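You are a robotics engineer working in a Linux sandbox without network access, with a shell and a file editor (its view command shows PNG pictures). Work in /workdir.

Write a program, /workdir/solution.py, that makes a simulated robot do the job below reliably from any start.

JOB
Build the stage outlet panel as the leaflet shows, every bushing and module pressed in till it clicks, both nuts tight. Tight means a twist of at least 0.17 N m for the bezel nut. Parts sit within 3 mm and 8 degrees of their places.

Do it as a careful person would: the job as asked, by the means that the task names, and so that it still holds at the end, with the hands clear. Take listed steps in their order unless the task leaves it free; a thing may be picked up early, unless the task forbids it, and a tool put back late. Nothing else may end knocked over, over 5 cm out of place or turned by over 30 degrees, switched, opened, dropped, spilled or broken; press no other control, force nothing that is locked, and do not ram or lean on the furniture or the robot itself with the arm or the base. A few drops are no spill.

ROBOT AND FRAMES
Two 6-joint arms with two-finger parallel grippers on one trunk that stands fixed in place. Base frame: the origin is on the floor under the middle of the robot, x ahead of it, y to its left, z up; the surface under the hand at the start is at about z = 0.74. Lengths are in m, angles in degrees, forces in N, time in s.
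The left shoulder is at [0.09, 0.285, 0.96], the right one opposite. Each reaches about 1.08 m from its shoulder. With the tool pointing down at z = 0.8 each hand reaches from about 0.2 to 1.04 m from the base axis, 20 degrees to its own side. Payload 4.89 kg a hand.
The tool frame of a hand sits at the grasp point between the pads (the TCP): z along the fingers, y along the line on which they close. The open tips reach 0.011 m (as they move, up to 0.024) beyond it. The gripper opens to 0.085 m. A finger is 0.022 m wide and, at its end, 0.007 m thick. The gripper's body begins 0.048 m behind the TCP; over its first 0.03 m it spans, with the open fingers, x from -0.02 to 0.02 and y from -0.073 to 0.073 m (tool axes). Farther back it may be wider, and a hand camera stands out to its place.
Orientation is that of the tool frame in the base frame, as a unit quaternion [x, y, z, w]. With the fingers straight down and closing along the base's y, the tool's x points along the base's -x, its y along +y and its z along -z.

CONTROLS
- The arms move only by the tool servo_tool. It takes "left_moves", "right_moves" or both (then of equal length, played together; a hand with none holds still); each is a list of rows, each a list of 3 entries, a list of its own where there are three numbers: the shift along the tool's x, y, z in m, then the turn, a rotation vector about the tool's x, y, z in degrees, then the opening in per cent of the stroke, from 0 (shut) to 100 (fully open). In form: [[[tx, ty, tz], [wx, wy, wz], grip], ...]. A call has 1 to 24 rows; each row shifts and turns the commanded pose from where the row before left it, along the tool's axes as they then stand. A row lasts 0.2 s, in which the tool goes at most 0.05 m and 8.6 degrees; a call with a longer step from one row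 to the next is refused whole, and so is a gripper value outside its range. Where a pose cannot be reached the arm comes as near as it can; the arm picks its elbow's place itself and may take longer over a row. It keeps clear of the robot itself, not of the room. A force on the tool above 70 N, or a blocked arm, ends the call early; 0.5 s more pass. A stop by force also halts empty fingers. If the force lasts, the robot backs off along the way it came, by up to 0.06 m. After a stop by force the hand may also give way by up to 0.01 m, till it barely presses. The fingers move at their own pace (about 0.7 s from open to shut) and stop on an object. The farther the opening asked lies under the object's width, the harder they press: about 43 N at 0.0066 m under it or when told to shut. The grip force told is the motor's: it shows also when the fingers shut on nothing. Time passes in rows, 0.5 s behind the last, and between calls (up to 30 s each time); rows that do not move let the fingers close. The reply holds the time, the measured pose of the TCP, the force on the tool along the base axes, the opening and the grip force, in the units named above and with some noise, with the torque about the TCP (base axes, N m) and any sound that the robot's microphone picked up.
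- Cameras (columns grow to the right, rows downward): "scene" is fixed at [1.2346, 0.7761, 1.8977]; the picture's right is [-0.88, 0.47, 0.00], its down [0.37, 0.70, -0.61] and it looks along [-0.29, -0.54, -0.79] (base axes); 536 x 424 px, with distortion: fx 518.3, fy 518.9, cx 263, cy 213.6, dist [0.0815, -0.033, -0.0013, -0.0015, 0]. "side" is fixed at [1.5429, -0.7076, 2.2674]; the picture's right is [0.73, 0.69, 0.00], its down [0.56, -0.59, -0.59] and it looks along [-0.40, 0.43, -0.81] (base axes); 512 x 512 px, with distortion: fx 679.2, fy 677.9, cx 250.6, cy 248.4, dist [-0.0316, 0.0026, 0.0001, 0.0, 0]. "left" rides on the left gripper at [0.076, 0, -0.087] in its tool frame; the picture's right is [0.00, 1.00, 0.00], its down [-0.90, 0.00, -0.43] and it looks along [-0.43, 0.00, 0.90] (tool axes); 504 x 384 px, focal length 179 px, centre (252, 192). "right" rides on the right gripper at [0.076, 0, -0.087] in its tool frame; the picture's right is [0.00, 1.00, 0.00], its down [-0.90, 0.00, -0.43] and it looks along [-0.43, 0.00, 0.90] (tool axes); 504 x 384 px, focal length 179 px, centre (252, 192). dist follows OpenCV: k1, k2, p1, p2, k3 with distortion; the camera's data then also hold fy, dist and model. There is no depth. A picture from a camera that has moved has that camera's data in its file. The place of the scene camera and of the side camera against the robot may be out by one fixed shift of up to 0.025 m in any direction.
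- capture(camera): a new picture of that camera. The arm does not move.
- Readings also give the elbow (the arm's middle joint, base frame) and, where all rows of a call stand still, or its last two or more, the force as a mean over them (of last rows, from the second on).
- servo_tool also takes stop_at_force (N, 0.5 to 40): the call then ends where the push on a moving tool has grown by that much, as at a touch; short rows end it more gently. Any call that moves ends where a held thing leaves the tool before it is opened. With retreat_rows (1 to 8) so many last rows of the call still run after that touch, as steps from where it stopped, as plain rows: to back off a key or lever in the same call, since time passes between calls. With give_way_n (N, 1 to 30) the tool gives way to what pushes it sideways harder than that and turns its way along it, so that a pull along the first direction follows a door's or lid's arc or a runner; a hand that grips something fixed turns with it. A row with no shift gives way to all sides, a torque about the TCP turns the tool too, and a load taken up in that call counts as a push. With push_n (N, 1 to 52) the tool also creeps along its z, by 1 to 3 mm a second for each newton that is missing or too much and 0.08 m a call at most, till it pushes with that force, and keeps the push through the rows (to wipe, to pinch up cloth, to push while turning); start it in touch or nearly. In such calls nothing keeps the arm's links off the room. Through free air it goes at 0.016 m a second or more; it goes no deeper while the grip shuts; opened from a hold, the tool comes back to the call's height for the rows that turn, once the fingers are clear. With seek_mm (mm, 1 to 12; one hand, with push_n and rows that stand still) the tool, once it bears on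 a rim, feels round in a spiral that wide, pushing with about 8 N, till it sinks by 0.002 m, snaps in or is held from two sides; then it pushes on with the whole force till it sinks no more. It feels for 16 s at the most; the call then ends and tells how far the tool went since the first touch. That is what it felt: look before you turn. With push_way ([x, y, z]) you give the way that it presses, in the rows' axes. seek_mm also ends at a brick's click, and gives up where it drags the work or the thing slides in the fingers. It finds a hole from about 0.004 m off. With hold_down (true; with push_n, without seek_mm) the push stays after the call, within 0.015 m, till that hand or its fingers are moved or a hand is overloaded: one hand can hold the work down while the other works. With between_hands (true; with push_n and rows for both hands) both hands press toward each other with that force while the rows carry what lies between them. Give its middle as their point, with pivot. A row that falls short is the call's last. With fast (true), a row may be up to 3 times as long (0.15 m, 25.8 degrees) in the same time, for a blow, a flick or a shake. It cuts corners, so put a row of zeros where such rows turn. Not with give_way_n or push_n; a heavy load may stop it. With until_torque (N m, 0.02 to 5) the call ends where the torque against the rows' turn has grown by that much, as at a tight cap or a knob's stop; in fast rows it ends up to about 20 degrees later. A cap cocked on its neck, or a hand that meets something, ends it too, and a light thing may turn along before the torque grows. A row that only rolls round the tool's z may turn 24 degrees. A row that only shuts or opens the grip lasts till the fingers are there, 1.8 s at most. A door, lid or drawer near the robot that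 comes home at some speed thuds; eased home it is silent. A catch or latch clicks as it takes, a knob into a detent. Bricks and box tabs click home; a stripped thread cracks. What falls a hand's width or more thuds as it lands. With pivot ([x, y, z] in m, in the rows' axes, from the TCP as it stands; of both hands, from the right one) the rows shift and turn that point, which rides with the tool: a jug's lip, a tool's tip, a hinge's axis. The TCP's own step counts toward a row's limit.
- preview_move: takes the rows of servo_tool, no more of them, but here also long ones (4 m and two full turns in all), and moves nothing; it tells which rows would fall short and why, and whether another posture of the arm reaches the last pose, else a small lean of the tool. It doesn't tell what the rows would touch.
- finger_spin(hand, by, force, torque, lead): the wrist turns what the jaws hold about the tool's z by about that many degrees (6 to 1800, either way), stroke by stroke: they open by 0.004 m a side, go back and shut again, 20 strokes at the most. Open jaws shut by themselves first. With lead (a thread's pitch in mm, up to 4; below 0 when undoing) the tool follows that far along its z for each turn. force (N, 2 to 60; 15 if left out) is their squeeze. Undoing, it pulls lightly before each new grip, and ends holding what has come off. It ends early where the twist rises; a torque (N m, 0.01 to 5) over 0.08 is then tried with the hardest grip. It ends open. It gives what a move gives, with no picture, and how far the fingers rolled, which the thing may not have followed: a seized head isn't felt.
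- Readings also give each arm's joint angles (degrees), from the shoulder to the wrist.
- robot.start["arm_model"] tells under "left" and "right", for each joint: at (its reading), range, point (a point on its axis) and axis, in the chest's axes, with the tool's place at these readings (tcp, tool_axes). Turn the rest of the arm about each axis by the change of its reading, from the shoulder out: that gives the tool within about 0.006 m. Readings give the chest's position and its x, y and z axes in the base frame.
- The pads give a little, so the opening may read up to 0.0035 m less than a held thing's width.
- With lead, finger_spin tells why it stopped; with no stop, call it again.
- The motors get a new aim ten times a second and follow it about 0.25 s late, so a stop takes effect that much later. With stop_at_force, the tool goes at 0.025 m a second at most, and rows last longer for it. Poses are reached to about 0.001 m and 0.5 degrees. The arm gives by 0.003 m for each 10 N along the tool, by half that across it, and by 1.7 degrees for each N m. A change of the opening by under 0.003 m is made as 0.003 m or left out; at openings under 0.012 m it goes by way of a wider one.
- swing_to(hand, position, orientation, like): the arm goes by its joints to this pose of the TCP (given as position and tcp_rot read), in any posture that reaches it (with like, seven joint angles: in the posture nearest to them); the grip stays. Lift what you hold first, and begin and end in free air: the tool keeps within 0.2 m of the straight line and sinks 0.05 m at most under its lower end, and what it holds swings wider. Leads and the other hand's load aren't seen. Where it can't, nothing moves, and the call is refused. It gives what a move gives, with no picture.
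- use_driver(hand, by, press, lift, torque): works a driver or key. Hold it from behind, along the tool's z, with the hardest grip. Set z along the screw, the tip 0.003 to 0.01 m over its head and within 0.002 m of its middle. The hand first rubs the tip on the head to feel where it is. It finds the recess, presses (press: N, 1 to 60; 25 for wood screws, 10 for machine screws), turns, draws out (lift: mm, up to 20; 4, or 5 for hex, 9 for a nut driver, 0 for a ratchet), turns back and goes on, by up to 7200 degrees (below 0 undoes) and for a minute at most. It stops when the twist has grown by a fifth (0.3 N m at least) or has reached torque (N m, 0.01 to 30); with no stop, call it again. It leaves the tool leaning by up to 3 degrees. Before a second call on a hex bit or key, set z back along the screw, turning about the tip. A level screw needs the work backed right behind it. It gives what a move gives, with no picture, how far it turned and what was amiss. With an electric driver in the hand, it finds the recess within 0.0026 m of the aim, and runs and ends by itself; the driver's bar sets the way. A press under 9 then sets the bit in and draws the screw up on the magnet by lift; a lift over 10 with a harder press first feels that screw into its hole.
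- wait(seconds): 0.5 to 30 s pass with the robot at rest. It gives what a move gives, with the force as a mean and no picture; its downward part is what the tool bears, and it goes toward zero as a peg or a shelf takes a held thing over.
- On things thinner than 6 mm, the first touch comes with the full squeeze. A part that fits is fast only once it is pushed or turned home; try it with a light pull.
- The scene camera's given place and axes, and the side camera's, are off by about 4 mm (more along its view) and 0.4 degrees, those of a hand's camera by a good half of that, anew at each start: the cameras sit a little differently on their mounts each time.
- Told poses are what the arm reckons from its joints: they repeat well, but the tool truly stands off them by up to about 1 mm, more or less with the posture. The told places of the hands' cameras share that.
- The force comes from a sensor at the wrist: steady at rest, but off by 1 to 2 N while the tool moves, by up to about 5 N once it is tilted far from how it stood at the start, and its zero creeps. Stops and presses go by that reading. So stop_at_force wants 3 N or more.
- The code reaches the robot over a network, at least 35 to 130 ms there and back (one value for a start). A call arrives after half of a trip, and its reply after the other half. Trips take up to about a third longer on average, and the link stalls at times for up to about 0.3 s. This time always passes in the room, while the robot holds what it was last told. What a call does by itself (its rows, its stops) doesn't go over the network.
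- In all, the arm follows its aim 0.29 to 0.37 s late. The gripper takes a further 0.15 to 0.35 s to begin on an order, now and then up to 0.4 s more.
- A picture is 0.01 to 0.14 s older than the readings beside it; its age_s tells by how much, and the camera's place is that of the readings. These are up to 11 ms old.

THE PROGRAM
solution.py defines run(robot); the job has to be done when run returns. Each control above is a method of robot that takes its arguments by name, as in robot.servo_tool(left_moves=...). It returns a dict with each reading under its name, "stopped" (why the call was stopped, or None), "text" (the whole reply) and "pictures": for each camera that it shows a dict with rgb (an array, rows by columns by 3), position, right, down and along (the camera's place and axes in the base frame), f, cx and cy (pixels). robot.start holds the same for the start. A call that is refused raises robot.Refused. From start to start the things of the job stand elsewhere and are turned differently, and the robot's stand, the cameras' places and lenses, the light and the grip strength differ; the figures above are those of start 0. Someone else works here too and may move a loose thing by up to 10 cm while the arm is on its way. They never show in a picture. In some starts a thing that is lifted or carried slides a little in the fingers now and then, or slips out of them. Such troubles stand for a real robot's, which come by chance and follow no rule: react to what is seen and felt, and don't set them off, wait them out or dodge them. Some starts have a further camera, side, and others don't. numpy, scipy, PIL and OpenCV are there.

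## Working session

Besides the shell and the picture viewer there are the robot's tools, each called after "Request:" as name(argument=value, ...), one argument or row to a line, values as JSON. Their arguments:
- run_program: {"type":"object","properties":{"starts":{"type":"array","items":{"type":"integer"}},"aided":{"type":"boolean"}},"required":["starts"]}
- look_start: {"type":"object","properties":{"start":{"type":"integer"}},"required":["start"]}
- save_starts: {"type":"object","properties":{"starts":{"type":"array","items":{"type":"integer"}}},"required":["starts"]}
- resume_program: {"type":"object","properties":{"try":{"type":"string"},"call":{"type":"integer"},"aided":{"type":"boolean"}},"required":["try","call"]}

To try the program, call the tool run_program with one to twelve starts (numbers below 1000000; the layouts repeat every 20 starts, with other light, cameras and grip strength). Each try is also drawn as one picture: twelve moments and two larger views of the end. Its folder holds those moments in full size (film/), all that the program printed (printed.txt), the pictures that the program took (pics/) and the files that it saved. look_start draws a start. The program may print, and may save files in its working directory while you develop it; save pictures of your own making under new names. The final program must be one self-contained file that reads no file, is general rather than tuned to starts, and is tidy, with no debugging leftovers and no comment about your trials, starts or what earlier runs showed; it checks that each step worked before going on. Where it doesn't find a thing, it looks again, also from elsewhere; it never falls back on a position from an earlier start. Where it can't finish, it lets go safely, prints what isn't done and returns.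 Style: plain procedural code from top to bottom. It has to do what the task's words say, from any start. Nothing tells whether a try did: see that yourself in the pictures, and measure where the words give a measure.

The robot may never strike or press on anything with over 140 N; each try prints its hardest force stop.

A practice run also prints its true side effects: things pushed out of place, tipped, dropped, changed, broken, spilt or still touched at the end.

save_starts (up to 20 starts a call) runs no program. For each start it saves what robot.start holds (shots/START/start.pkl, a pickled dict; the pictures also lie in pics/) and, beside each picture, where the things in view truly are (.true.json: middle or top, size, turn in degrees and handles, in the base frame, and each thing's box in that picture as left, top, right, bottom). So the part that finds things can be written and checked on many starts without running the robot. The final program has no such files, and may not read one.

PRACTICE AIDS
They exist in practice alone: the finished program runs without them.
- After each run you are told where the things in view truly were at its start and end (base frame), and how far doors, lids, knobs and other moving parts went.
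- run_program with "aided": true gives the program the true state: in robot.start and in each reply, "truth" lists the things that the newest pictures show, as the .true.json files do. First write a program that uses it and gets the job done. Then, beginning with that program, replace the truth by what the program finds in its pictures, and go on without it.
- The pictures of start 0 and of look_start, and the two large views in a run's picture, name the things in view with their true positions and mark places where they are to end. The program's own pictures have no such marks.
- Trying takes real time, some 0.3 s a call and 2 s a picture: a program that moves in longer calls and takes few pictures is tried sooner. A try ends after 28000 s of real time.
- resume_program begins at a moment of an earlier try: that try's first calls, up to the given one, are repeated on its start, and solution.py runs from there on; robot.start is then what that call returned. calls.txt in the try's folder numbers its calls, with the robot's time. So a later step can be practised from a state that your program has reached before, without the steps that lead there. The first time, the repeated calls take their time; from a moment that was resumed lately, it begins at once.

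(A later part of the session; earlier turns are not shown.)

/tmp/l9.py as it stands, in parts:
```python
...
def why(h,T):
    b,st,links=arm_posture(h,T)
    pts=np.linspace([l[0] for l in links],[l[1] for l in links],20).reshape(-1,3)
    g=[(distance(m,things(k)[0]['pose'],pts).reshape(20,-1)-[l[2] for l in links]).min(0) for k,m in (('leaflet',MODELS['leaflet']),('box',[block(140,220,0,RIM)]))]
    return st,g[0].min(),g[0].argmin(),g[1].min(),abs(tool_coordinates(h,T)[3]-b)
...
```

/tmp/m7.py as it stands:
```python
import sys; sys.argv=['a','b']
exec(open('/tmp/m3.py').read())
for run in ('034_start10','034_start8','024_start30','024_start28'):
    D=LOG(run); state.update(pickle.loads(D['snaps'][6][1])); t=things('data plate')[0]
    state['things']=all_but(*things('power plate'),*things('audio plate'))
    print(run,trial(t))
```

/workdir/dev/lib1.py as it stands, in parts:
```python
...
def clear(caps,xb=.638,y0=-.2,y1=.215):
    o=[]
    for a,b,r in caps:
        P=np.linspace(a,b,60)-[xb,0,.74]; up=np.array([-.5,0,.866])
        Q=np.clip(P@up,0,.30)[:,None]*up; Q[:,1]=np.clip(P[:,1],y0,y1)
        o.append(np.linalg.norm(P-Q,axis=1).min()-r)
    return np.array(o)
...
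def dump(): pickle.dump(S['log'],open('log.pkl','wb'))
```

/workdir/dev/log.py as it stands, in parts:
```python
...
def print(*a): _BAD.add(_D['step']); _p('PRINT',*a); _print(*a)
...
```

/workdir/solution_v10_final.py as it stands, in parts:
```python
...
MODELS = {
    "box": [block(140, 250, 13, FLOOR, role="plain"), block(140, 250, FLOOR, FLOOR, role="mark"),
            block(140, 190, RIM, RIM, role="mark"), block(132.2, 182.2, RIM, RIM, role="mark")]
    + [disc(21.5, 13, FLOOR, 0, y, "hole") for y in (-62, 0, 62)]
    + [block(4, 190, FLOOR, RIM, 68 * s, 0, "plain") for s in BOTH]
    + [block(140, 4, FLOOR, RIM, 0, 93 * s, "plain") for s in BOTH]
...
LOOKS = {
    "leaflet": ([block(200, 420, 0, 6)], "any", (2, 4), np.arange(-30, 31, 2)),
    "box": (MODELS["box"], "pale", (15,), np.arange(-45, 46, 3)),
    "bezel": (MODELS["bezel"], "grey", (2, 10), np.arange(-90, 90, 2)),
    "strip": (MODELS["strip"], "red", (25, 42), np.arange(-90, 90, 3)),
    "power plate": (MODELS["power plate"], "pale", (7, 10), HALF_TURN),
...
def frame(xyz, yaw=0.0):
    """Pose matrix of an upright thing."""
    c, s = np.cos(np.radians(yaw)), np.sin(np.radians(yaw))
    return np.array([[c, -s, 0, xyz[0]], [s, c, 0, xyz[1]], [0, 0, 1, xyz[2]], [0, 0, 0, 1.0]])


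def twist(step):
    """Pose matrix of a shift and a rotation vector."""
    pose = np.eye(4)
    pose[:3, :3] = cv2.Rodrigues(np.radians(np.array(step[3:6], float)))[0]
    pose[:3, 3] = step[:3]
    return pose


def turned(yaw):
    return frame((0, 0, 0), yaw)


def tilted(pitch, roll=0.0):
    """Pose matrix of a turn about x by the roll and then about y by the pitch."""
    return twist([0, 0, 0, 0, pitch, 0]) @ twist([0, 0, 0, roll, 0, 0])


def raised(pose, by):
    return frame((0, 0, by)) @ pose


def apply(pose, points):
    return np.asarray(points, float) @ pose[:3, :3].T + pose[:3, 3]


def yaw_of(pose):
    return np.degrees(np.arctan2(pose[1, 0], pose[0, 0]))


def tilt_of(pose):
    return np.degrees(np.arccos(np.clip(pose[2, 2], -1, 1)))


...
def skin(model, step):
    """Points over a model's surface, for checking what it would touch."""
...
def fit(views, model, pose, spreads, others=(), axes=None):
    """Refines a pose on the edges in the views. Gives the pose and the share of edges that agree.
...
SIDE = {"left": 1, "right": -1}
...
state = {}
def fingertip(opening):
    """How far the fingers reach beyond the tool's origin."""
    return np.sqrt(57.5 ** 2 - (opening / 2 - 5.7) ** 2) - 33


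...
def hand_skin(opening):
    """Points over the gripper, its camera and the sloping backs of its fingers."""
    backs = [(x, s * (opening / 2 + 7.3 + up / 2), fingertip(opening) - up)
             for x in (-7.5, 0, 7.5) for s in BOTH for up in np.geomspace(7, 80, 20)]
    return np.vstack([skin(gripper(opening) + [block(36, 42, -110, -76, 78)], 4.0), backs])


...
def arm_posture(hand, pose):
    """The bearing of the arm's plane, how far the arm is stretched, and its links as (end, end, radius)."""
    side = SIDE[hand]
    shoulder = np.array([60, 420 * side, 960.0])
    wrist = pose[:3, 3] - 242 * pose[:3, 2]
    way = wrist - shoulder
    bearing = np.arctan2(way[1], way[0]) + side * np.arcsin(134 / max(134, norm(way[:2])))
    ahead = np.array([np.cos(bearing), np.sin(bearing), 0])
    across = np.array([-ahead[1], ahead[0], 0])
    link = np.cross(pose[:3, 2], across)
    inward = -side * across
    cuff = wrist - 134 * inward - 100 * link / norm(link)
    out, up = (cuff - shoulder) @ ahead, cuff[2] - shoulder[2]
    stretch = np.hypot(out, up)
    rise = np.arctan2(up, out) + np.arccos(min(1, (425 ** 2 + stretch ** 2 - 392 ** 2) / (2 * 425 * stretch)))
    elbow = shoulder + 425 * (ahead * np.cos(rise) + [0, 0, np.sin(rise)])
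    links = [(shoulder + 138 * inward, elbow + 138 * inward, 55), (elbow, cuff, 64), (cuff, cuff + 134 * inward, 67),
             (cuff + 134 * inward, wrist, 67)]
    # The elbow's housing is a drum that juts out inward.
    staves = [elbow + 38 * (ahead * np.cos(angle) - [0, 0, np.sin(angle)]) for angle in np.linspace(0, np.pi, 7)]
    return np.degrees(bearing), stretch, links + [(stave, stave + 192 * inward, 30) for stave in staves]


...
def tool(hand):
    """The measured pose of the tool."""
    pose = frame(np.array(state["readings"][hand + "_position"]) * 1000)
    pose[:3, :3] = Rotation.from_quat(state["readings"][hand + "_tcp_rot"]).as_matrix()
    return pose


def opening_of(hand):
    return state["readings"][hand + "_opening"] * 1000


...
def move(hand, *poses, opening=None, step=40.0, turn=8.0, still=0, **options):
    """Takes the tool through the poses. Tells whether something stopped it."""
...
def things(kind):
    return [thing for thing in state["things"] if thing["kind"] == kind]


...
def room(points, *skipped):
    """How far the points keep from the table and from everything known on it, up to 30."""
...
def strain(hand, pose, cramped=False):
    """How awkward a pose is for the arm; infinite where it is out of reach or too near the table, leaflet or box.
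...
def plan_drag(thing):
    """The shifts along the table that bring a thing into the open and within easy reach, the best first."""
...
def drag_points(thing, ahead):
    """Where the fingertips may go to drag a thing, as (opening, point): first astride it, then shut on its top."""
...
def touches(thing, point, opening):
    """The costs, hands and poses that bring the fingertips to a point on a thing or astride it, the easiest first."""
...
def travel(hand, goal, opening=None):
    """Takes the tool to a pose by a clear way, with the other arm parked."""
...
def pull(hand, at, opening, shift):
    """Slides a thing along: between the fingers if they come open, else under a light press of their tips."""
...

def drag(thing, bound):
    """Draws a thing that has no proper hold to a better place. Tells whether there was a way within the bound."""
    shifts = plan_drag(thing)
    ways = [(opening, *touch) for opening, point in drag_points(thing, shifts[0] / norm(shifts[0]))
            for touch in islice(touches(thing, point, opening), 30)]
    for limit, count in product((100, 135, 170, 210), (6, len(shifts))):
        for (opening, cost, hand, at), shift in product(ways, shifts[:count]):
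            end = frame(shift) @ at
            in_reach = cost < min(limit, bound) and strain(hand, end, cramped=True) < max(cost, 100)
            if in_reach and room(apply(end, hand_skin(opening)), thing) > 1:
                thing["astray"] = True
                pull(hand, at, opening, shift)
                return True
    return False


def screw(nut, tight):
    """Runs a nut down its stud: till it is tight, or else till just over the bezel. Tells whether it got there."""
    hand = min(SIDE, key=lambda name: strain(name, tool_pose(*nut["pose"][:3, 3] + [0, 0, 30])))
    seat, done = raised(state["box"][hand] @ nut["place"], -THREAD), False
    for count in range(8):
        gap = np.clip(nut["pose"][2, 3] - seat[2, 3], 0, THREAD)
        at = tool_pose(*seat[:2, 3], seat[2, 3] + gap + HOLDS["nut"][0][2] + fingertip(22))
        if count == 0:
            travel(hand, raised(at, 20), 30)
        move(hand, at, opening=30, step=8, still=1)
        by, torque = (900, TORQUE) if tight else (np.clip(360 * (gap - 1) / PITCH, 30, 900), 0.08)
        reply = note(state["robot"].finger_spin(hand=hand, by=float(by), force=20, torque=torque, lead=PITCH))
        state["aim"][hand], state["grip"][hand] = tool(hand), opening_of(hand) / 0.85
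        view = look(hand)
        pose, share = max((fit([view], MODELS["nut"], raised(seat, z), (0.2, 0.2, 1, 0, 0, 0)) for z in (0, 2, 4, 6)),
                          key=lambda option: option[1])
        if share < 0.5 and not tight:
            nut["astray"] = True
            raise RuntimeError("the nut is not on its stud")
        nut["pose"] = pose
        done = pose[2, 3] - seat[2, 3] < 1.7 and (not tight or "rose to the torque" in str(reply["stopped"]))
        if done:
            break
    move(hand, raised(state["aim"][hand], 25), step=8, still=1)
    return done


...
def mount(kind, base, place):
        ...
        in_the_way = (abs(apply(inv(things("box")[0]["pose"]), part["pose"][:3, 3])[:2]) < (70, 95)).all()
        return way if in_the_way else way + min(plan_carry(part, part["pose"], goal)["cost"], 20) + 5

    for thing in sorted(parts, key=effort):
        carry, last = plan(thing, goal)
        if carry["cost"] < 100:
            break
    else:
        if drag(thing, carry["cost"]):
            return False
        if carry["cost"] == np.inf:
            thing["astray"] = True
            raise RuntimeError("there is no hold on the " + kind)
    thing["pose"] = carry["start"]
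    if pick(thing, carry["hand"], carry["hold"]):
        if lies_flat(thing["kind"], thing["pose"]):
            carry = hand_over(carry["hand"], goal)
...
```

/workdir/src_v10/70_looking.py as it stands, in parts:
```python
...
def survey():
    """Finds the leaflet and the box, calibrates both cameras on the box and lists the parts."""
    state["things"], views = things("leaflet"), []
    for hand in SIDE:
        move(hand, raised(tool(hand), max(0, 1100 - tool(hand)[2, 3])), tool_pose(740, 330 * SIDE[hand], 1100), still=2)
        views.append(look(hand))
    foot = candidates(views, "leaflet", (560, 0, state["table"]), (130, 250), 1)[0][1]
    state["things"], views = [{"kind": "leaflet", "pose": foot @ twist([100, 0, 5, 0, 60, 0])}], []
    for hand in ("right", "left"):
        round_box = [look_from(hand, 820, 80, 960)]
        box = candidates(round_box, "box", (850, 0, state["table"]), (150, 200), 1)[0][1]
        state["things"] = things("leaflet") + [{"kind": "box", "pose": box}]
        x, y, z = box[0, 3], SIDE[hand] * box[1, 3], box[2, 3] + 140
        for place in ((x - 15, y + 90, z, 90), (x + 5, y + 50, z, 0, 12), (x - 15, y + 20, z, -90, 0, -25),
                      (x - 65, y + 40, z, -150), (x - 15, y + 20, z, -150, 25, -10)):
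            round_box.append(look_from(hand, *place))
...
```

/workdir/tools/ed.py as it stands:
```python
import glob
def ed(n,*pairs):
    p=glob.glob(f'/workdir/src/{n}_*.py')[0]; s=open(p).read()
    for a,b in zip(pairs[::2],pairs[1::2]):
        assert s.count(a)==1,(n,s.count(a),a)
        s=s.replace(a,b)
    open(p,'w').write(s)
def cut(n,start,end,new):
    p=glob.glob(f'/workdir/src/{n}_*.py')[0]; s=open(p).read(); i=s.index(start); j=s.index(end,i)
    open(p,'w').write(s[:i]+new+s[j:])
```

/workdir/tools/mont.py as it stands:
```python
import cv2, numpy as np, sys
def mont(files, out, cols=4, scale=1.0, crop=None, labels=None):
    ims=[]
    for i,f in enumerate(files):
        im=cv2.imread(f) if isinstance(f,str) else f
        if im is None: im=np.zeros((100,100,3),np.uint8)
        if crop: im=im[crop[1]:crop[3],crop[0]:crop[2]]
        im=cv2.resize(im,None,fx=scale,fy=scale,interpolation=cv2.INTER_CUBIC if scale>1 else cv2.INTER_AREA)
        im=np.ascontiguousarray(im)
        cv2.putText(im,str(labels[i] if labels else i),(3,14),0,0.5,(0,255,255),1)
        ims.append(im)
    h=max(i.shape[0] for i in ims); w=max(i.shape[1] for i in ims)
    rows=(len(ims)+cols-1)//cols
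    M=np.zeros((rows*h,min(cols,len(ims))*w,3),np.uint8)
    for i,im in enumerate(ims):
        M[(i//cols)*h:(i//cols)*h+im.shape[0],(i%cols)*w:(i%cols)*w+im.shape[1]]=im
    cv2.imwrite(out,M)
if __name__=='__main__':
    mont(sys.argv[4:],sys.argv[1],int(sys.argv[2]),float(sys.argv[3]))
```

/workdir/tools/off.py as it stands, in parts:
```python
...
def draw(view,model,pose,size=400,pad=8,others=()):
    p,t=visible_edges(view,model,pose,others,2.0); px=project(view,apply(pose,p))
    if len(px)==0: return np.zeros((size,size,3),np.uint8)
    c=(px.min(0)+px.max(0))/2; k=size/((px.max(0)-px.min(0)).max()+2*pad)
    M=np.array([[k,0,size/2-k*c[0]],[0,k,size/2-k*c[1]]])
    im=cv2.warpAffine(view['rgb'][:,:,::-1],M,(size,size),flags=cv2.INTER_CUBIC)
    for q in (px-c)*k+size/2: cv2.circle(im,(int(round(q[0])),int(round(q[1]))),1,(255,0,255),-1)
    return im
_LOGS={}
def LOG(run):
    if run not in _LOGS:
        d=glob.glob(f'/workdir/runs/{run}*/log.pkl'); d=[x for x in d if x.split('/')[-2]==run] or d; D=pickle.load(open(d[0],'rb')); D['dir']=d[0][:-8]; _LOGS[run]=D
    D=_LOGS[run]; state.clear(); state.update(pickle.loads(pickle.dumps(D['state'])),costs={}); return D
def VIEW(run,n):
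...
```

Request:
run_program(
  starts=[68,82],
  aided=true,
)

```text
start 68: the program ran to its end; ended at 1357 s after 596 calls; force stops 0; side effects: none; picture: runs/042_start68/film.png
truly, at the start (base frame, m): barrier strip middle [0.935, -0.275, 0.765], turned 90.0 degrees; barrier strip middle [0.895, -0.275, 0.765], turned 90.0 degrees; power faceplate middle [0.882, 0.286, 0.751], turned 112.0 degrees; audio faceplate middle [0.937, 0.419, 0.751], turned 81.0 degrees; data faceplate middle [1.005, 0.109, 0.751], turned 125.0 degrees; panel bezel middle [0.762, -0.329, 0.745], turned 87.0 degrees; cable bushing middle [0.738, -0.139, 0.749], turned 92.0 degrees; cable bushing middle [0.747, -0.051, 0.749], turned 82.0 degrees; cable bushing middle [0.707, 0.043, 0.749], turned 91.0 degrees; power module middle [0.768, 0.139, 0.756], turned 74.0 degrees; power module middle [0.671, 0.131, 0.756], turned 91.0 degrees; audio module middle [0.873, 0.196, 0.756], turned 56.0 degrees; audio module middle [0.676, 0.19, 0.756], turned 78.0 degrees; audio module middle [0.762, 0.254, 0.756], turned 74.0 degrees; audio module middle [0.609, 0.26, 0.756], turned 108.0 degrees; data module middle [0.671, 0.273, 0.756], turned 99.0 degrees
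truly, at the end (base frame, m): barrier strip middle [0.865, -0.031, 0.776], turned 0.0 degrees; barrier strip middle [0.865, 0.032, 0.776], turned 0.0 degrees; power faceplate middle [0.865, -0.062, 0.801], turned 90.0 degrees; audio faceplate middle [0.865, 0.0, 0.801], turned 90.0 degrees; data faceplate middle [0.866, 0.062, 0.801], turned 90.0 degrees; panel bezel middle [0.864, 0.0, 0.805], turned 90.0 degrees; cable bushing middle [0.865, 0.0, 0.757], turned 60.0 degrees; cable bushing middle [0.865, -0.062, 0.757], turned 172.0 degrees; cable bushing middle [0.865, 0.062, 0.757], turned 77.0 degrees; power module middle [0.901, -0.062, 0.795], turned 90.0 degrees; power module middle [0.829, -0.062, 0.795], turned 90.0 degrees; audio module middle [0.902, -0.014, 0.795], turned 91.0 degrees; audio module middle [0.83, -0.015, 0.795], turned 91.0 degrees; audio module middle [0.901, 0.015, 0.795], turned 90.0 degrees; audio module middle [0.829, 0.014, 0.795], turned 90.0 degrees; data module middle [0.83, 0.062, 0.795], turned 90.0 degrees
Trying again: the bushing is not where it was.
An arm has brushed against something.
cut at step 20

start 82: the program ran to its end; ended at 1265 s after 571 calls; force stops 0; side effects: none; picture: runs/042_start82/film.png
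truly, at the start (base frame, m): barrier strip middle [0.935, -0.275, 0.765], turned 90.0 degrees; barrier strip middle [0.895, -0.275, 0.765], turned 90.0 degrees; power faceplate middle [0.872, 0.295, 0.751], turned 92.0 degrees; audio faceplate middle [0.989, 0.391, 0.751], turned 97.0 degrees; data faceplate middle [0.925, 0.191, 0.751], turned 71.0 degrees; panel bezel middle [0.768, -0.338, 0.745], turned 91.0 degrees; cable bushing middle [0.857, -0.14, 0.749], turned 118.0 degrees; cable bushing middle [0.712, -0.089, 0.749], turned 76.0 degrees; cable bushing middle [0.753, 0.035, 0.749], turned 65.0 degrees; power module middle [0.736, 0.19, 0.756], turned 85.0 degrees; power module middle [0.652, 0.201, 0.756], turned 115.0 degrees; audio module middle [0.799, 0.17, 0.756], turned 117.0 degrees; audio module middle [0.827, 0.373, 0.756], turned 65.0 degrees; audio module middle [0.76, 0.251, 0.756], turned 76.0 degrees; audio module middle [0.663, 0.315, 0.756], turned 105.0 degrees; data module middle [0.816, 0.421, 0.756], turned 85.0 degrees
truly, at the end (base frame, m): barrier strip middle [0.865, -0.031, 0.776], turned 0.0 degrees; barrier strip middle [0.865, 0.031, 0.776], turned 0.0 degrees; power faceplate middle [0.865, -0.062, 0.801], turned 90.0 degrees; audio faceplate middle [0.866, -0.001, 0.801], turned 90.0 degrees; data faceplate middle [0.866, 0.062, 0.801], turned 90.0 degrees; panel bezel middle [0.865, -0.001, 0.805], turned 90.0 degrees; cable bushing middle [0.865, 0.0, 0.757], turned 104.0 degrees; cable bushing middle [0.865, -0.062, 0.757], turned -29.0 degrees; cable bushing middle [0.865, 0.062, 0.757], turned -25.0 degrees; power module middle [0.901, -0.062, 0.795], turned 90.0 degrees; power module middle [0.829, -0.062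, 0.795], turned 90.0 degrees; audio module middle [0.902, -0.015, 0.795], turned 90.0 degrees; audio module middle [0.83, 0.014, 0.795], turned 90.0 degrees; audio module middle [0.902, 0.014, 0.795], turned 90.0 degrees; audio module middle [0.83, -0.015, 0.795], turned 90.0 degrees; data module middle [0.83, 0.061, 0.795], turned 90.0 degrees
Trying again: a part has been moved.
An arm has brushed against something.
cut at step 20
```

```bash
cd /workdir && for s in 68 82; do grep -E "^===|^PLAN|DRAG|LEANT|leant|^  #" runs/042_start$s/log.txt | grep -B6 -A2 LEANT | cut -c1-190; echo; done; python3 - <<'E'
exec(open('/workdir/tools/off.py').read())
for r in ('042_start68','042_start82','034_start8','034_start2','034_start10'):
    D=LOG(r); print(r,things('leaflet')[0]['pose'][:3,3],yaw_of(things('leaflet')[0]['pose']),{(t['name'],*t['centre'],t['yaw'],*t['size']) for v in D['views'] for t in v['truth'] or [] if 'leaf' in t['name']})
E
```

```text
  #261 t513.6 travel l [1005.7  152.   860.1   -0.2   39.9   -0.2] e[-0.3 -0.2 -0. ] F[1.  0.2 0.9] T[-0.01, 0.16, -0.03] op 85.3/0.1 
  #263 t516.0 travel l [1008.8  203.   848.2    0.3   40.1  -27.7] e[-0. -0.  0.] F[ 0.6 -0.7  0.7] T[0.1, 0.09, 0.04] op 85.3/0.1 
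  #266 t522.7 travel l [957.1 186.  829.7 140.   20.   -0. ] e[ 0.2 -0.2  0.4] F[0.5 0.  0.2] T[0.01, 0.06, 0.0] op 85.3/0.0 
PLAN data plate at [1029.5  151.8  738.1] y35.2 t0.0 cost 113.3 left last True (0.4s) w7.5 [1019.1  166.6  771.9  125.2   33.4  -47.4] [864.3  79.9 822.3  89.9  -0.1 -58. ]
DRAG data plate
  #268 t551.0 travel l [1023.1  163.2  812.6  119.9   30.2  -52.1] e[-0.   0.3  0.4] F[ 0.2 -1.2  0.1] T[0.06, -0.01, 0.09] op 50.4/0.1 
LEANT 269 the left upper arm leant on something, up to 7 N
  #269 t554.6 pull l [1023.2  163.7  771.9  119.9   30.2  -52.1] e[ 0.1  0.8 -0.3] F[ 0.4 -0.8  0.4] T[0.06, 0.02, 0.06] op 50.4/0.2 the left upper arm leant on something, up to 7 N 
  #270 t556.7 pull l [1023.2  163.7  771.8  120.    30.2  -51.9] e[ 0.1  0.8 -0.4] F[ 0.2 -0.7  0.4] T[0.1, 0.01, 0.08] op 8.1/40.6 

  #521 t1061.2 SPIN r [ 865.  -109.2  843.1    0.     0.1   -0.5] e[-0.4  0.1 -2.1] F[ 0.1 -0.4  0.2] T[0.06, 0.0, 0.03] op 32.8/0.1 fingers rolled: 900.0 strokes: 7 
  #523 t1063.1 screw r [ 864.9 -109.3  868.    -0.     0.1   -0.5] e[-0.1 -0.1 -0.1] F[ 0.7  0.4 -0.4] T[-0.05, 0.09, 0.0] op 32.8/0.1 
=== step 19 nut at call 523 real 1015s
PLAN nut at [1079.5 -297.9  740.2] y0.0 t0.0 cost 172.4 right last False (8.5s) w22 [1069.  -312.4  766.9 -126.    34.1   46.9] [ 724.4 -135.   766.9  -60.1  -28.9   50.3]
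DRAG nut
  #525 t1081.1 travel r [ 997.7 -410.4  778.  -126.    34.    47. ] e[0.1 0.3 0.6] F[ 0.3 -0.5 -1.9] T[0.21, 0.05, 0.16] op 32.8/0.1 
LEANT 528 the right upper arm leant on something, up to 4 N
  #529 t1094.0 travel r [1068.7 -311.9  781.9 -125.9   33.9   47. ] e[-1.6  0.3 -1.2] F[ 0.6 -0.5 -1.7] T[0.18, 0.03, 0.18] op 32.3/0.0 
  #531 t1095.2 pick r [1069.3 -312.7  781.7 -125.9   33.9   47. ] e[-0.9 -0.1 -1.5] F[ 0.4 -0.6 -1.5] T[0.17, 0.05, 0.15] op 32.8/0.0 

042_start68 [630.   0. 745.] 0.0 set()
042_start82 [658. -82. 745.] 0.0 set()
034_start8 [630.   0. 745.] 0.0 set()
034_start2 [656. -84. 745.] 0.0 set()
034_start10 [630.  -2. 745.] 0.0 set()
```

```bash
cd /workdir && cat > /tmp/m10.py <<'E'
exec(open('/tmp/l9.py').read().split('for run,')[0])
rows=[]
for d in sorted(glob.glob('runs/*/log.pkl')):
    run=d.split('/')[1]
    if int(run[:3])<20 or run.startswith('040'): continue
    D=LOG(run); _LOGS.clear()
    if not things('leaflet') or not things('box'): continue
    L=things('leaflet')[0]['pose']; touched=0
    for l in D['log']:
        if 'left_joint angles' not in l: continue
        for h in SIDE:
            state['readings']=l; T=tool(h); hit=f'the {h} ' in l['text'] and 'leant on' in l['text']
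            if T[0,3]<930 and not hit: continue
            y=why(h,T)
            if (y[1]<22 or hit) and not touched:
                b,st,links=arm_posture(h,T); el=links[1][0]; c=apply(L,[-305,210*SIDE[h],0]); q=apply(turned(-b),c-el); q[1]*=-SIDE[h]
                rows.append((run,l['n'],hit,y[1],y[2],q,np.array(l[h+'_elbow'])*1000-el))
            touched|=hit
pickle.dump(rows,open('/tmp/rows.pkl','wb'))
seen=set()
for r in sorted(rows,key=lambda r:r[5][1]):
    k=(r[2],*np.round(r[5]/12))
    if k not in seen and (r[3]<16 or r[2]): seen.add(k); print(r[0],r[1],'HIT' if r[2] else '   ',round(r[3],1),r[4],r[5].round(),round(np.hypot(r[5][0],r[5][2])),r[6].round())
E
python3 /tmp/m10.py
```

```text
031_start45 911     14.6 6 [ 39. 125. -72.] 82 [-1.  7.  1.]
031_start45 910     11.4 6 [ 37. 133. -70.] 79 [-1.  7.  0.]
023_start12 451     12.6 6 [ 24. 141. -75.] 79 [-1. -7.  1.]
028_start39 363 HIT -7.5 6 [ 34. 148. -50.] 60 [-0.  6. -3.]
021_start5 209 HIT 57.7 6 [  50.  153. -115.] 125 [-1. -7.  0.]
022_start18 591     15.9 6 [ 36. 155. -76.] 84 [-1. -7.  0.]
020_start15 519 HIT 9.4 7 [ 14. 158. -76.] 77 [1. 7. 0.]
022_start5 221 HIT 48.8 6 [  45.  159. -107.] 116 [-1. -7.  1.]
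029_start40 1031     2.8 6 [ 39. 172. -59.] 71 [-1.  7. -0.]
022_start18 717     12.9 6 [ 28. 174. -75.] 80 [ 0. -7.  0.]
031_start45 937     14.7 6 [ 24. 175. -77.] 81 [-0.  6. -1.]
031_start45 976     15.6 6 [ 24. 176. -78.] 82 [-0.  7.  1.]
029_start42 922 HIT -0.4 7 [ 15. 182. -64.] 66 [ 1.  7. -1.]
022_start4 1319     13.6 6 [ 23. 186. -76.] 80 [-1. -7. -0.]
024_start28 191     4.0 7 [ 17. 188. -67.] 69 [-0. -6. -0.]
024_start28 192 HIT 2.5 7 [ 16. 189. -66.] 68 [-0. -7. -0.]
024_start30 209     -0.9 7 [  8. 194. -66.] 66 [-1. -7. -0.]
029_start43 720     -0.4 7 [ 11. 199. -64.] 65 [-1.  7.  0.]
021_start0 501     15.7 6 [ 22. 201. -78.] 81 [ 0. -7.  0.]
032_start47 474     4.9 7 [ 17. 202. -67.] 69 [-1. -7. -0.]
032_start47 475 HIT -18.0 7 [  9. 202. -39.] 40 [-1. -7.  1.]
021_start14 486 HIT -13.3 7 [  7. 203. -48.] 49 [0. 7. 1.]
035_start2 510     -2.8 6 [-15. 213.  27.] 31 [ 1.  7. -0.]
035_start2 509     -1.5 6 [-16. 214.  30.] 34 [1. 7. 0.]
022_start18 929     12.4 6 [ 22. 214. -69.] 72 [-0.  7. -1.]
022_start4 1529 HIT -3.5 7 [  8. 216. -47.] 48 [-0.  7.  0.]
021_start4 493     -0.1 7 [  9. 216. -53.] 54 [ 1.  7. -0.]
035_start2 506     2.9 6 [-18. 218.  36.] 40 [2. 6. 1.]
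021_start0 432     14.2 7 [ 12. 218. -72.] 73 [-0. -6.  0.]
020_start12 2150     4.1 6 [ 34. 218. -49.] 60 [-1.  7. -0.]
042_start82 528 HIT 4.6 7 [-17. 221.  24.] 29 [2. 7. 0.]
035_start2 503     7.7 6 [-21. 222.  43.] 47 [2. 6. 0.]
035_start2 502     8.8 6 [-21. 222.  44.] 48 [ 2.  7. -1.]
035_start2 499     9.1 6 [-21. 223.  41.] 46 [2. 7. 1.]
035_start2 490     7.6 7 [-21. 223.  29.] 36 [1. 7. 0.]
034_start2 480 HIT 9.6 6 [-21. 223.  42.] 47 [1. 7. 0.]
029_start40 966     4.3 7 [ 12. 224. -46.] 47 [-0.  7.  0.]
039_start50 208 HIT 3.1 6 [-12. 224.  23.] 26 [-0. -7. -1.]
035_start2 488     6.9 10 [-23. 229.  12.] 26 [2. 7. 0.]
035_start2 487     8.8 10 [-24. 232.   2.] 24 [2. 6. 1.]
022_start18 1587     14.7 7 [  9. 232. -55.] 56 [ 0.  7. -0.]
024_start24 515     14.4 7 [  0. 233. -54.] 54 [0. 7. 1.]
035_start2 486     12.3 10 [-25. 235.  -3.] 25 [2. 7. 1.]
035_start2 485     14.8 9 [-26. 238.  -8.] 28 [2. 7. 0.]
042_start68 268     16.0 8 [-15. 238. -31.] 35 [ 1. -7. -0.]
042_start68 269 HIT 17.5 10 [-20. 239.  -0.] 20 [ 1. -7.  1.]
```

```bash
cd /workdir && cat > /tmp/m11.py <<'E'
exec(open('/workdir/tools/off.py').read())
ims=[]
for r in ('042_start68','042_start82'):
    D=LOG(r); L=things('leaflet')[0]['pose']; vs=[VIEW(r,v['n']) for v in D['views'][:22]]
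    P,q=fit(vs,MODELS['leaflet'],L,(5,5,5,0,1,1)); P,q=fit(vs,MODELS['leaflet'],P,(5,5,5,0,1,1)); print(r,L[:3,3],P[:3,3],yaw_of(P),tilt_of(P),q,apply(P,[-305,210,0]),apply(P,[-305,-210,0]))
    for v in vs[:2]: ims.append(draw(v,MODELS['leaflet'],L,560))
mont(ims,'/tmp/a.png',2)
E
python3 /tmp/m11.py
```

```text
042_start68 [630.   0. 745.] [626.91   0.46 745.65] -0.042126903888599306 59.960235651558 0.895114006514658 [ 474.38  210.57 1009.69] [ 474.07 -209.43 1009.69]
042_start82 [658. -82. 745.] [654.49 -80.09 745.4 ] 0.1676352578283962 62.59669560003091 0.8943418013856813 [ 513.53  129.5  1016.19] [ 514.71 -290.5  1016.16]
```

View /tmp/a.png

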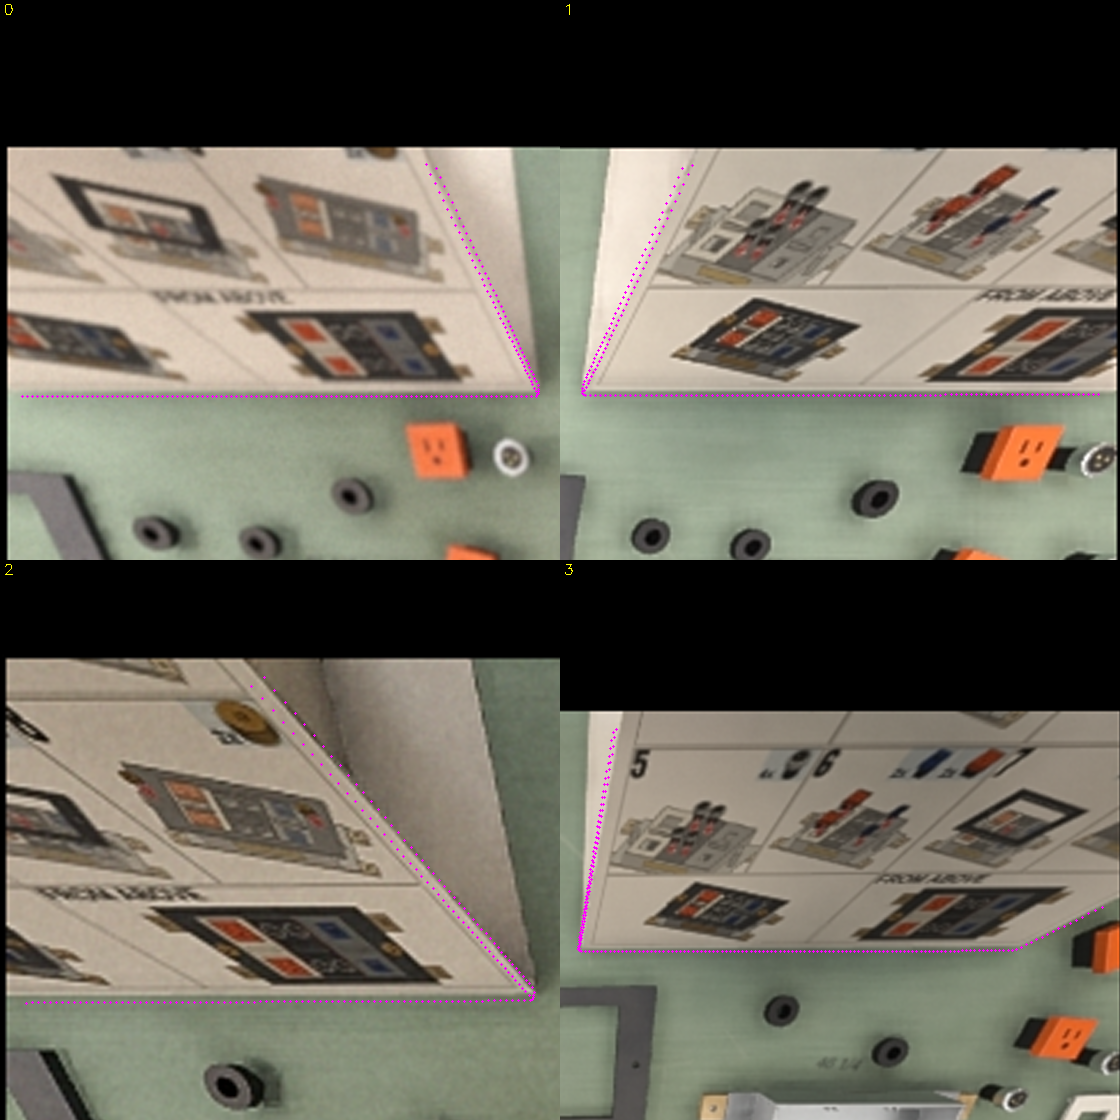

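```bash
cd /workdir && ls runs/042_start68/film; grep -E "pull|travel" runs/042_start68/log.txt | awk '{n=substr($1,2)+0; if(n>243&&n<278) print}' | cut -c1-110; python3 - <<'E'
import cv2,glob,numpy as np
o=[]
for r in ('042_start68','041_start68','042_start82'):
    fs=sorted(glob.glob(f'/workdir/runs/{r}/film/*.png')); a,b=[cv2.imread(f) for f in (fs[0],fs[-1])]
    o.append(np.vstack([b,np.clip(128+2*(a.astype(int)-b),0,255).astype('u1')]))
h=min(i.shape[0] for i in o)
cv2.imwrite('/tmp/a.png',np.hstack([i[:h] for i in o]))
E
```

```text
00_0s.png
01_44s.png
02_89s.png
03_139s.png
04_208s.png
05_295s.png
06_416s.png
07_580s.png
08_816s.png
09_957s.png
10_1190s.png
11_1357s.png
  #251 t489.9 travel l [995.7 107.8 799.1 -15.   38.6 -10.4] e[-0.4  0.3 -0.6] F[ 0.8 -0.2  1. ] T[0.04, 0.14,
  #252 t491.9 pull l [996.1 107.1 787.2 -15.   38.6 -10.4] e[0. 0. 0.] F[1.2 0.4 1.9] T[-0.01, 0.17, -0.04] op
  #253 t495.0 pull l [1020.8  150.1  787.4  -15.2   38.7  -10.6] e[-0.3 -0.3  1.7] F[ 0.  -1.8  4.4] T[0.0, 0.
  #254 t496.9 pull l [1021.   151.   822.4  -15.    38.6  -10.4] e[0.2 0.9 0. ] F[1.  0.3 0.4] T[-0.01, 0.1, -
  #255 t500.7 travel l [992.7 187.7 899.9   0.2  19.9 -27.9] e[-0.4  0.8 -0.3] F[ 0.5 -1.2  0.6] T[0.16, 0.08,
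  #257 t505.8 travel l [909.   72.6 886.1  70.1  40.   27.9] e[-0.1 -0.1  0.2] F[0.5 1.  0.5] T[-0.07, 0.07, -
  #259 t510.0 travel l [934.6 108.3 904.6  -0.2  39.9  -0.2] e[ 0.6  0.1 -0.1] F[ 0.6 -0.1  0.2] T[0.02, 0.05,
  #261 t513.6 travel l [1005.7  152.   860.1   -0.2   39.9   -0.2] e[-0.3 -0.2 -0. ] F[1.  0.2 0.9] T[-0.01, 0
  #263 t516.0 travel l [1008.8  203.   848.2    0.3   40.1  -27.7] e[-0. -0.  0.] F[ 0.6 -0.7  0.7] T[0.1, 0.0
  #266 t522.7 travel l [957.1 186.  829.7 140.   20.   -0. ] e[ 0.2 -0.2  0.4] F[0.5 0.  0.2] T[0.01, 0.06, 0.
  #268 t551.0 travel l [1023.1  163.2  812.6  119.9   30.2  -52.1] e[-0.   0.3  0.4] F[ 0.2 -1.2  0.1] T[0.06,
  #269 t554.6 pull l [1023.2  163.7  771.9  119.9   30.2  -52.1] e[ 0.1  0.8 -0.3] F[ 0.4 -0.8  0.4] T[0.06, 0
  #270 t556.7 pull l [1023.2  163.7  771.8  120.    30.2  -51.9] e[ 0.1  0.8 -0.4] F[ 0.2 -0.7  0.4] T[0.1, 0.
  #271 t560.5 pull l [988.3 225.7 774.5 119.9  30.2 -52. ] e[0.1 1.4 0.7] F[ 0.4 -1.5 -1. ] T[0.07, -0.02, 0.0
  #272 t562.2 pull l [988.4 225.6 774.4 120.   30.2 -51.9] e[0.2 1.3 0.6] F[ 0.2 -1.3 -0.1] T[0.06, -0.03, 0.1
  #273 t564.0 pull l [988.5 226.7 809.7 120.   30.2 -51.9] e[0.1 1.1 0.3] F[ 0.4 -1.1 -0.2] T[0.02, -0.02, 0.0
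  #275 t571.7 travel l [958.8 152.  905.2   0.1  40.2   0.3] e[-0.2  0.2  0.5] F[ 1.   0.8 -0.3] T[-0.07, 0.07
  #277 t576.1 travel l [993.8 265.6 871.8  69.9  19.9 -27.9] e[-0.1  0.4  0.6] F[ 0.4 -0.7  0.1] T[0.07, 0.03,
```

View /tmp/a.png

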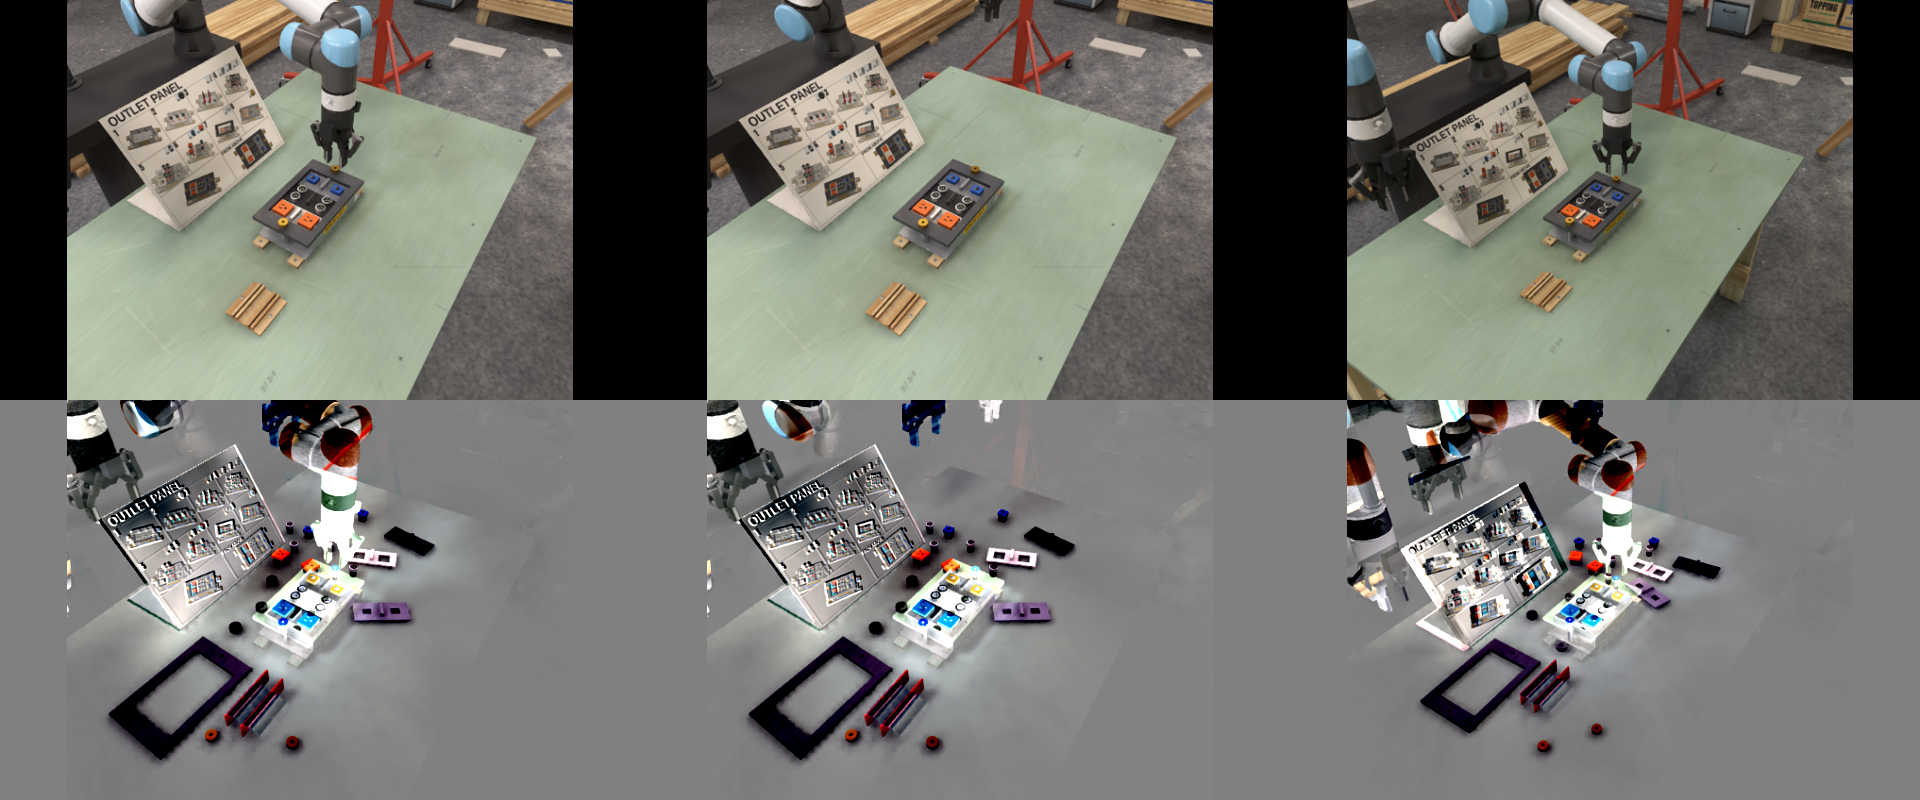

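```bash
cd /workdir && python3 - <<'E'
exec(open('/workdir/tools/ed.py').read())
ed(40,'''             (cuff + 134 * inward, wrist, 67)]
    # The elbow's housing is a drum that juts out inward.
    staves = [elbow + 38 * (ahead * np.cos(angle) - [0, 0, np.sin(angle)]) for angle in np.linspace(0, np.pi, 7)]
    return np.degrees(bearing), stretch, links + [(stave, stave + 192 * inward, 30) for stave in staves]
''','''             (cuff + 134 * inward, wrist, 67), (elbow, elbow + 180 * inward, 68)]
    return np.degrees(bearing), stretch, links
''')
E
python3 /tmp/m10.py | awk '$3=="HIT" || $3<5' | cut -c1-60; grep -c "hardest press" runs/042_*/log.txt; (python3 /tmp/l8.py 0 > /tmp/o0.txt & python3 /tmp/l8.py 1 > /tmp/o1.txt; wait); cat /tmp/o?.txt | cut -c1-200; python3 /tmp/m7.py
```

```text
028_start39 363 HIT -7.6 4 [ 34. 148. -50.] 60 [-0.  6. -3.]
021_start5 209 HIT 57.3 4 [  50.  153. -115.] 125 [-1. -7.  
020_start15 519 HIT 8.6 4 [ 14. 158. -76.] 77 [1. 7. 0.]
022_start5 221 HIT 48.3 4 [  45.  159. -107.] 116 [-1. -7.  
029_start40 1031     2.8 4 [ 39. 172. -59.] 71 [-1.  7. -0.]
029_start42 922 HIT -1.9 4 [ 15. 182. -64.] 66 [ 1.  7. -1.]
024_start28 191     1.9 4 [ 17. 188. -67.] 69 [-0. -6. -0.]
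024_start28 192 HIT 0.5 4 [ 16. 189. -66.] 68 [-0. -7. -0.]
024_start30 209     -0.1 4 [  8. 194. -66.] 66 [-1. -7. -0.]
029_start43 720     0.1 4 [ 11. 199. -64.] 65 [-1.  7.  0.]
032_start47 474     4.4 4 [ 17. 202. -67.] 69 [-1. -7. -0.]
032_start47 475 HIT -21.9 4 [  9. 202. -39.] 40 [-1. -7.  1.
021_start14 486 HIT -14.1 4 [  7. 203. -48.] 49 [0. 7. 1.]
035_start2 510     -32.9 4 [-15. 213.  27.] 31 [ 1.  7. -0.]
035_start2 509     -31.6 4 [-16. 214.  30.] 34 [1. 7. 0.]
022_start4 1529 HIT -8.3 4 [  8. 216. -47.] 48 [-0.  7.  0.]
021_start4 493     -2.9 4 [  9. 216. -53.] 54 [ 1.  7. -0.]
035_start2 506     -27.4 4 [-18. 218.  36.] 40 [2. 6. 1.]
020_start12 2150     2.8 4 [ 34. 218. -49.] 60 [-1.  7. -0.]
042_start82 528 HIT -24.7 4 [-17. 221.  24.] 29 [2. 7. 0.]
035_start2 503     -22.7 4 [-21. 222.  43.] 47 [2. 6. 0.]
035_start2 502     -21.7 4 [-21. 222.  44.] 48 [ 2.  7. -1.]
035_start2 499     -21.4 4 [-21. 223.  41.] 46 [2. 7. 1.]
035_start2 490     -21.4 4 [-21. 223.  29.] 36 [1. 7. 0.]
034_start2 480 HIT -21.0 4 [-21. 223.  42.] 47 [1. 7. 0.]
029_start40 966     -3.6 4 [ 12. 224. -46.] 47 [-0.  7.  0.]
039_start50 208 HIT -23.4 4 [-12. 224.  23.] 26 [-0. -7. -1.
035_start2 488     -14.9 4 [-23. 229.  12.] 26 [2. 7. 0.]
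035_start2 487     -11.4 4 [-24. 232.   2.] 24 [2. 6. 1.]
035_start2 486     -7.5 4 [-25. 235.  -3.] 25 [2. 7. 1.]
035_start2 485     -3.6 4 [-26. 238.  -8.] 28 [2. 7. 0.]
042_start68 268     -0.2 4 [-15. 238. -31.] 35 [ 1. -7. -0.]
042_start68 269 HIT -6.6 4 [-20. 239.  -0.] 20 [ 1. -7.  1.]
020_start16 132     -1.4 4 [-15. 243. -16.] 21 [ 1. -7.  0.]
runs/042_start68/log.txt:0
runs/042_start82/log.txt:0
0 030_start40 nut[1055. -343.] 5.4 via v4; nut[1000. -276.] 3.4 via v5
2 030_start42 nut[1008. -399.] 3.6 via v8; nut[1078. -299.] inf
4 031_start44 nut[1044. -295.] 5.4 via v11; nut[ 982. -285.] 2.6 via v5
6 031_start46 nut[ 999. -409.] 2.5 via v3
8 024_start28 data plate[1005.  109.] 187.7 v1; nut[1022. -298.] 4.7 via v4
10 024_start30 data plate[1009.  118.] 188.0 v1; nut[ 976. -337.] 2.1 via v4; nut[1063. -281.] 7.8 via v10
12 025_start32 nut[ 973. -282.] 3.7 via v4
14 027_start34 nut[1004. -288.] 3.7 via v4
16 027_start36 nut[1008. -400.] 3.1 via v4
18 027_start38 nut[1023. -347.] 3.7 via v3; nut[1000. -300.] 3.2 via v7
1 030_start41 nut[1000. -288.] 3.1 via v6; nut[1079. -351.] 6.4 via v3
3 030_start43 nut[ 999. -341.] 3.2 via v4; nut[ 973. -257.] 4.1 via v4
5 031_start45 nut[ 987. -427.] 2.1 via v3
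7 031_start47 data plate[1013.  133.] 7.1 v4; nut[ 979. -336.] 2.2 via v7; nut[1043. -406.] 4.1 via v3
9 024_start29 nut[1039. -346.] 4.5 via v4
11 024_start31 nut[1013. -293.] 4.2 via v5
13 027_start33 nut[ 984. -339.] 2.2 via v9
15 027_start35 nut[1042. -373.] 5.6 via v4
17 027_start37 nut[1010. -320.] 3.1 via v3
19 027_start39 nut[ 987. -421.] 2.1 via v4; nut[ 989. -366.] 2.3 via v10
034_start10 (6.687448351689346, '[l op50 lean40 s4 [ 0. 70.]]')
034_start8 (6.642634467125104, '[l op50 lean40 s3 [ 0. 70.]]')
024_start30 (6.9300354382683516, '[l op0 lean40 s3 [ 8. 13.]] [l op0 lean40 s3 [ 0. 70.]]')
024_start28 (4.494078171644319, '[l op0 lean40 s2 [35. 61.]] [l op0 lean30 s2 [-61.  35.]]')
```

```bash
cd /workdir && python3 - <<'E'
exec(open('/workdir/tools/ed.py').read())
cut(80,'def drag(thing, bound):','def screw(','''def drag(thing, bound):
    """Draws a thing that has no proper hold to a better place. Tells whether there was a way within the bound."""
    shifts = plan_drag(thing)
    ways = [(max(cost, 100), hand, at, opening) for opening, point in drag_points(thing, shifts[0] / norm(shifts[0]))
            for cost, hand, at in islice(touches(thing, point, opening), 30) if cost < bound]
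    for count in (6, len(shifts)):
        for (cramp, hand, at, opening), shift in product(sorted(ways, key=lambda way: way[0]), shifts[:count]):
            end = frame(shift) @ at
            if strain(hand, end, cramped=True) < cramp and room(apply(end, hand_skin(opening)), thing) > 1:
                thing["astray"] = True
                pull(hand, at, opening, shift)
                return True
    return False


def slide_leaflet(hand, by):
    """Takes the leaflet by the side edge next to a hand and slides it along the table by so much to the left."""
    leaflet, side = things("leaflet")[0], SIDE[hand]
    at = (leaflet["pose"] @ frame((-150, 192 * side, -3), -55 * side) @ tilted(90)
          @ frame((0, 0, -fingertip(5)), 90 * side))
    outside = frame((0, 60 * side, 0))
    travel(hand, outside @ at, 45)
    if not move(hand, at, step=6, still=1, stop_at_force=5):
        move(hand, opening=0, still=2)
    taken, start = 1.2 < opening_of(hand) < 12, tool(hand)
    if taken:
        move(hand, frame((0, by, 0)) @ at, step=8, still=2, stop_at_force=20)
        leaflet["pose"] = frame((0, (tool(hand) - start)[1, 3], 0)) @ leaflet["pose"]
    move(hand, opening=45, still=2)
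    move(hand, outside @ state["aim"][hand], step=10, still=1)
    if not taken:
        raise RuntimeError("the fingers missed the leaflet")


def make_way(thing):
    """Slides the leaflet away from the elbow that has to stretch out for a thing. Tells whether it could."""
    leaflet, side = things("leaflet")[0], np.copysign(1, thing["pose"][1, 3])
    if thing["pose"][0, 3] < things("box")[0]["pose"][0, 3] or abs(leaflet["pose"][1, 3] - leaflet["home"][1, 3]) > 10:
        return False
    foot, free = apply(raised(leaflet["home"], 6), skin(LOOKS["leaflet"][0], 4.0)), 0
    while free < 200 and room(foot - [0, side * (free + 10), 0], leaflet) > 2:
        free += 10
    if free > 20:
        slide_leaflet("left" if side > 0 else "right", -side * free)
    return free > 20


def put_leaflet_back():
    """Tells whether the leaflet stands in its place; if not, slides it there."""
    aside = (things("leaflet")[0]["pose"] - things("leaflet")[0]["home"])[1, 3]
    if abs(aside) > 10:
        slide_leaflet("right" if aside > 0 else "left", -aside)
    return abs(aside) <= 10


''')
ed(70,'''[{"kind": "leaflet", "pose": foot @ twist([100, 0, 5, 0, 60, 0])}], []''','''[{"kind": "leaflet", "pose": foot @ twist([100, 0, 5, 0, 60, 0]), "home": foot}], []''')
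ed(90,'if drag(thing, carry["cost"]):','if drag(thing, 100) or make_way(thing) or drag(thing, carry["cost"]):')
E
grep -n "leaflet" src/70_looking.py | head -5; cat tools/mk.py
```

```text
22:                               for t in things("box") + things("leaflet"))
42:    """Finds the leaflet and the box, calibrates both cameras on the box and lists the parts."""
43:    state["things"], views = things("leaflet"), []
47:    foot = candidates(views, "leaflet", (560, 0, state["table"]), (130, 250), 1)[0][1]
48:    state["things"], views = [{"kind": "leaflet", "pose": foot @ twist([100, 0, 5, 0, 60, 0]), "home": foot}], []
"""mk.py [final] [resume=RUNDIR:STEP] [last=N] [extra=file]"""
import sys,glob,pickle,base64,zlib
o=dict((a.split('=')+[1])[:2] for a in sys.argv[1:])
s=''.join(open(f).read() for f in sorted(glob.glob('/workdir/src/*.py')))
if 'final' not in o:
    r=''
    if 'resume' in o:
        d,step=o['resume'].split(':'); D=pickle.load(open(glob.glob(f'/workdir/runs/{d}*/log.pkl')[0],'rb'))
        if step[0]=='n': n,st,step=D['snaps'][step]
        else: n,st=(D['n'],pickle.dumps(D['state'])) if step=='end' else D['snaps'][int(step)]
        r=base64.b64encode(zlib.compress(pickle.dumps((D['step'] if step=='end' else int(step),n,st)))).decode(); print('resume at call',n)
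    s+=open('/workdir/dev/log.py').read()+f"_RESUME={r!r}\n_LAST={o.get('last',99)}\n"
    if 'extra' in o: s+=open(o['extra']).read()
open('/workdir/solution.py','w').write(s); compile(s,'solution.py','exec')
```

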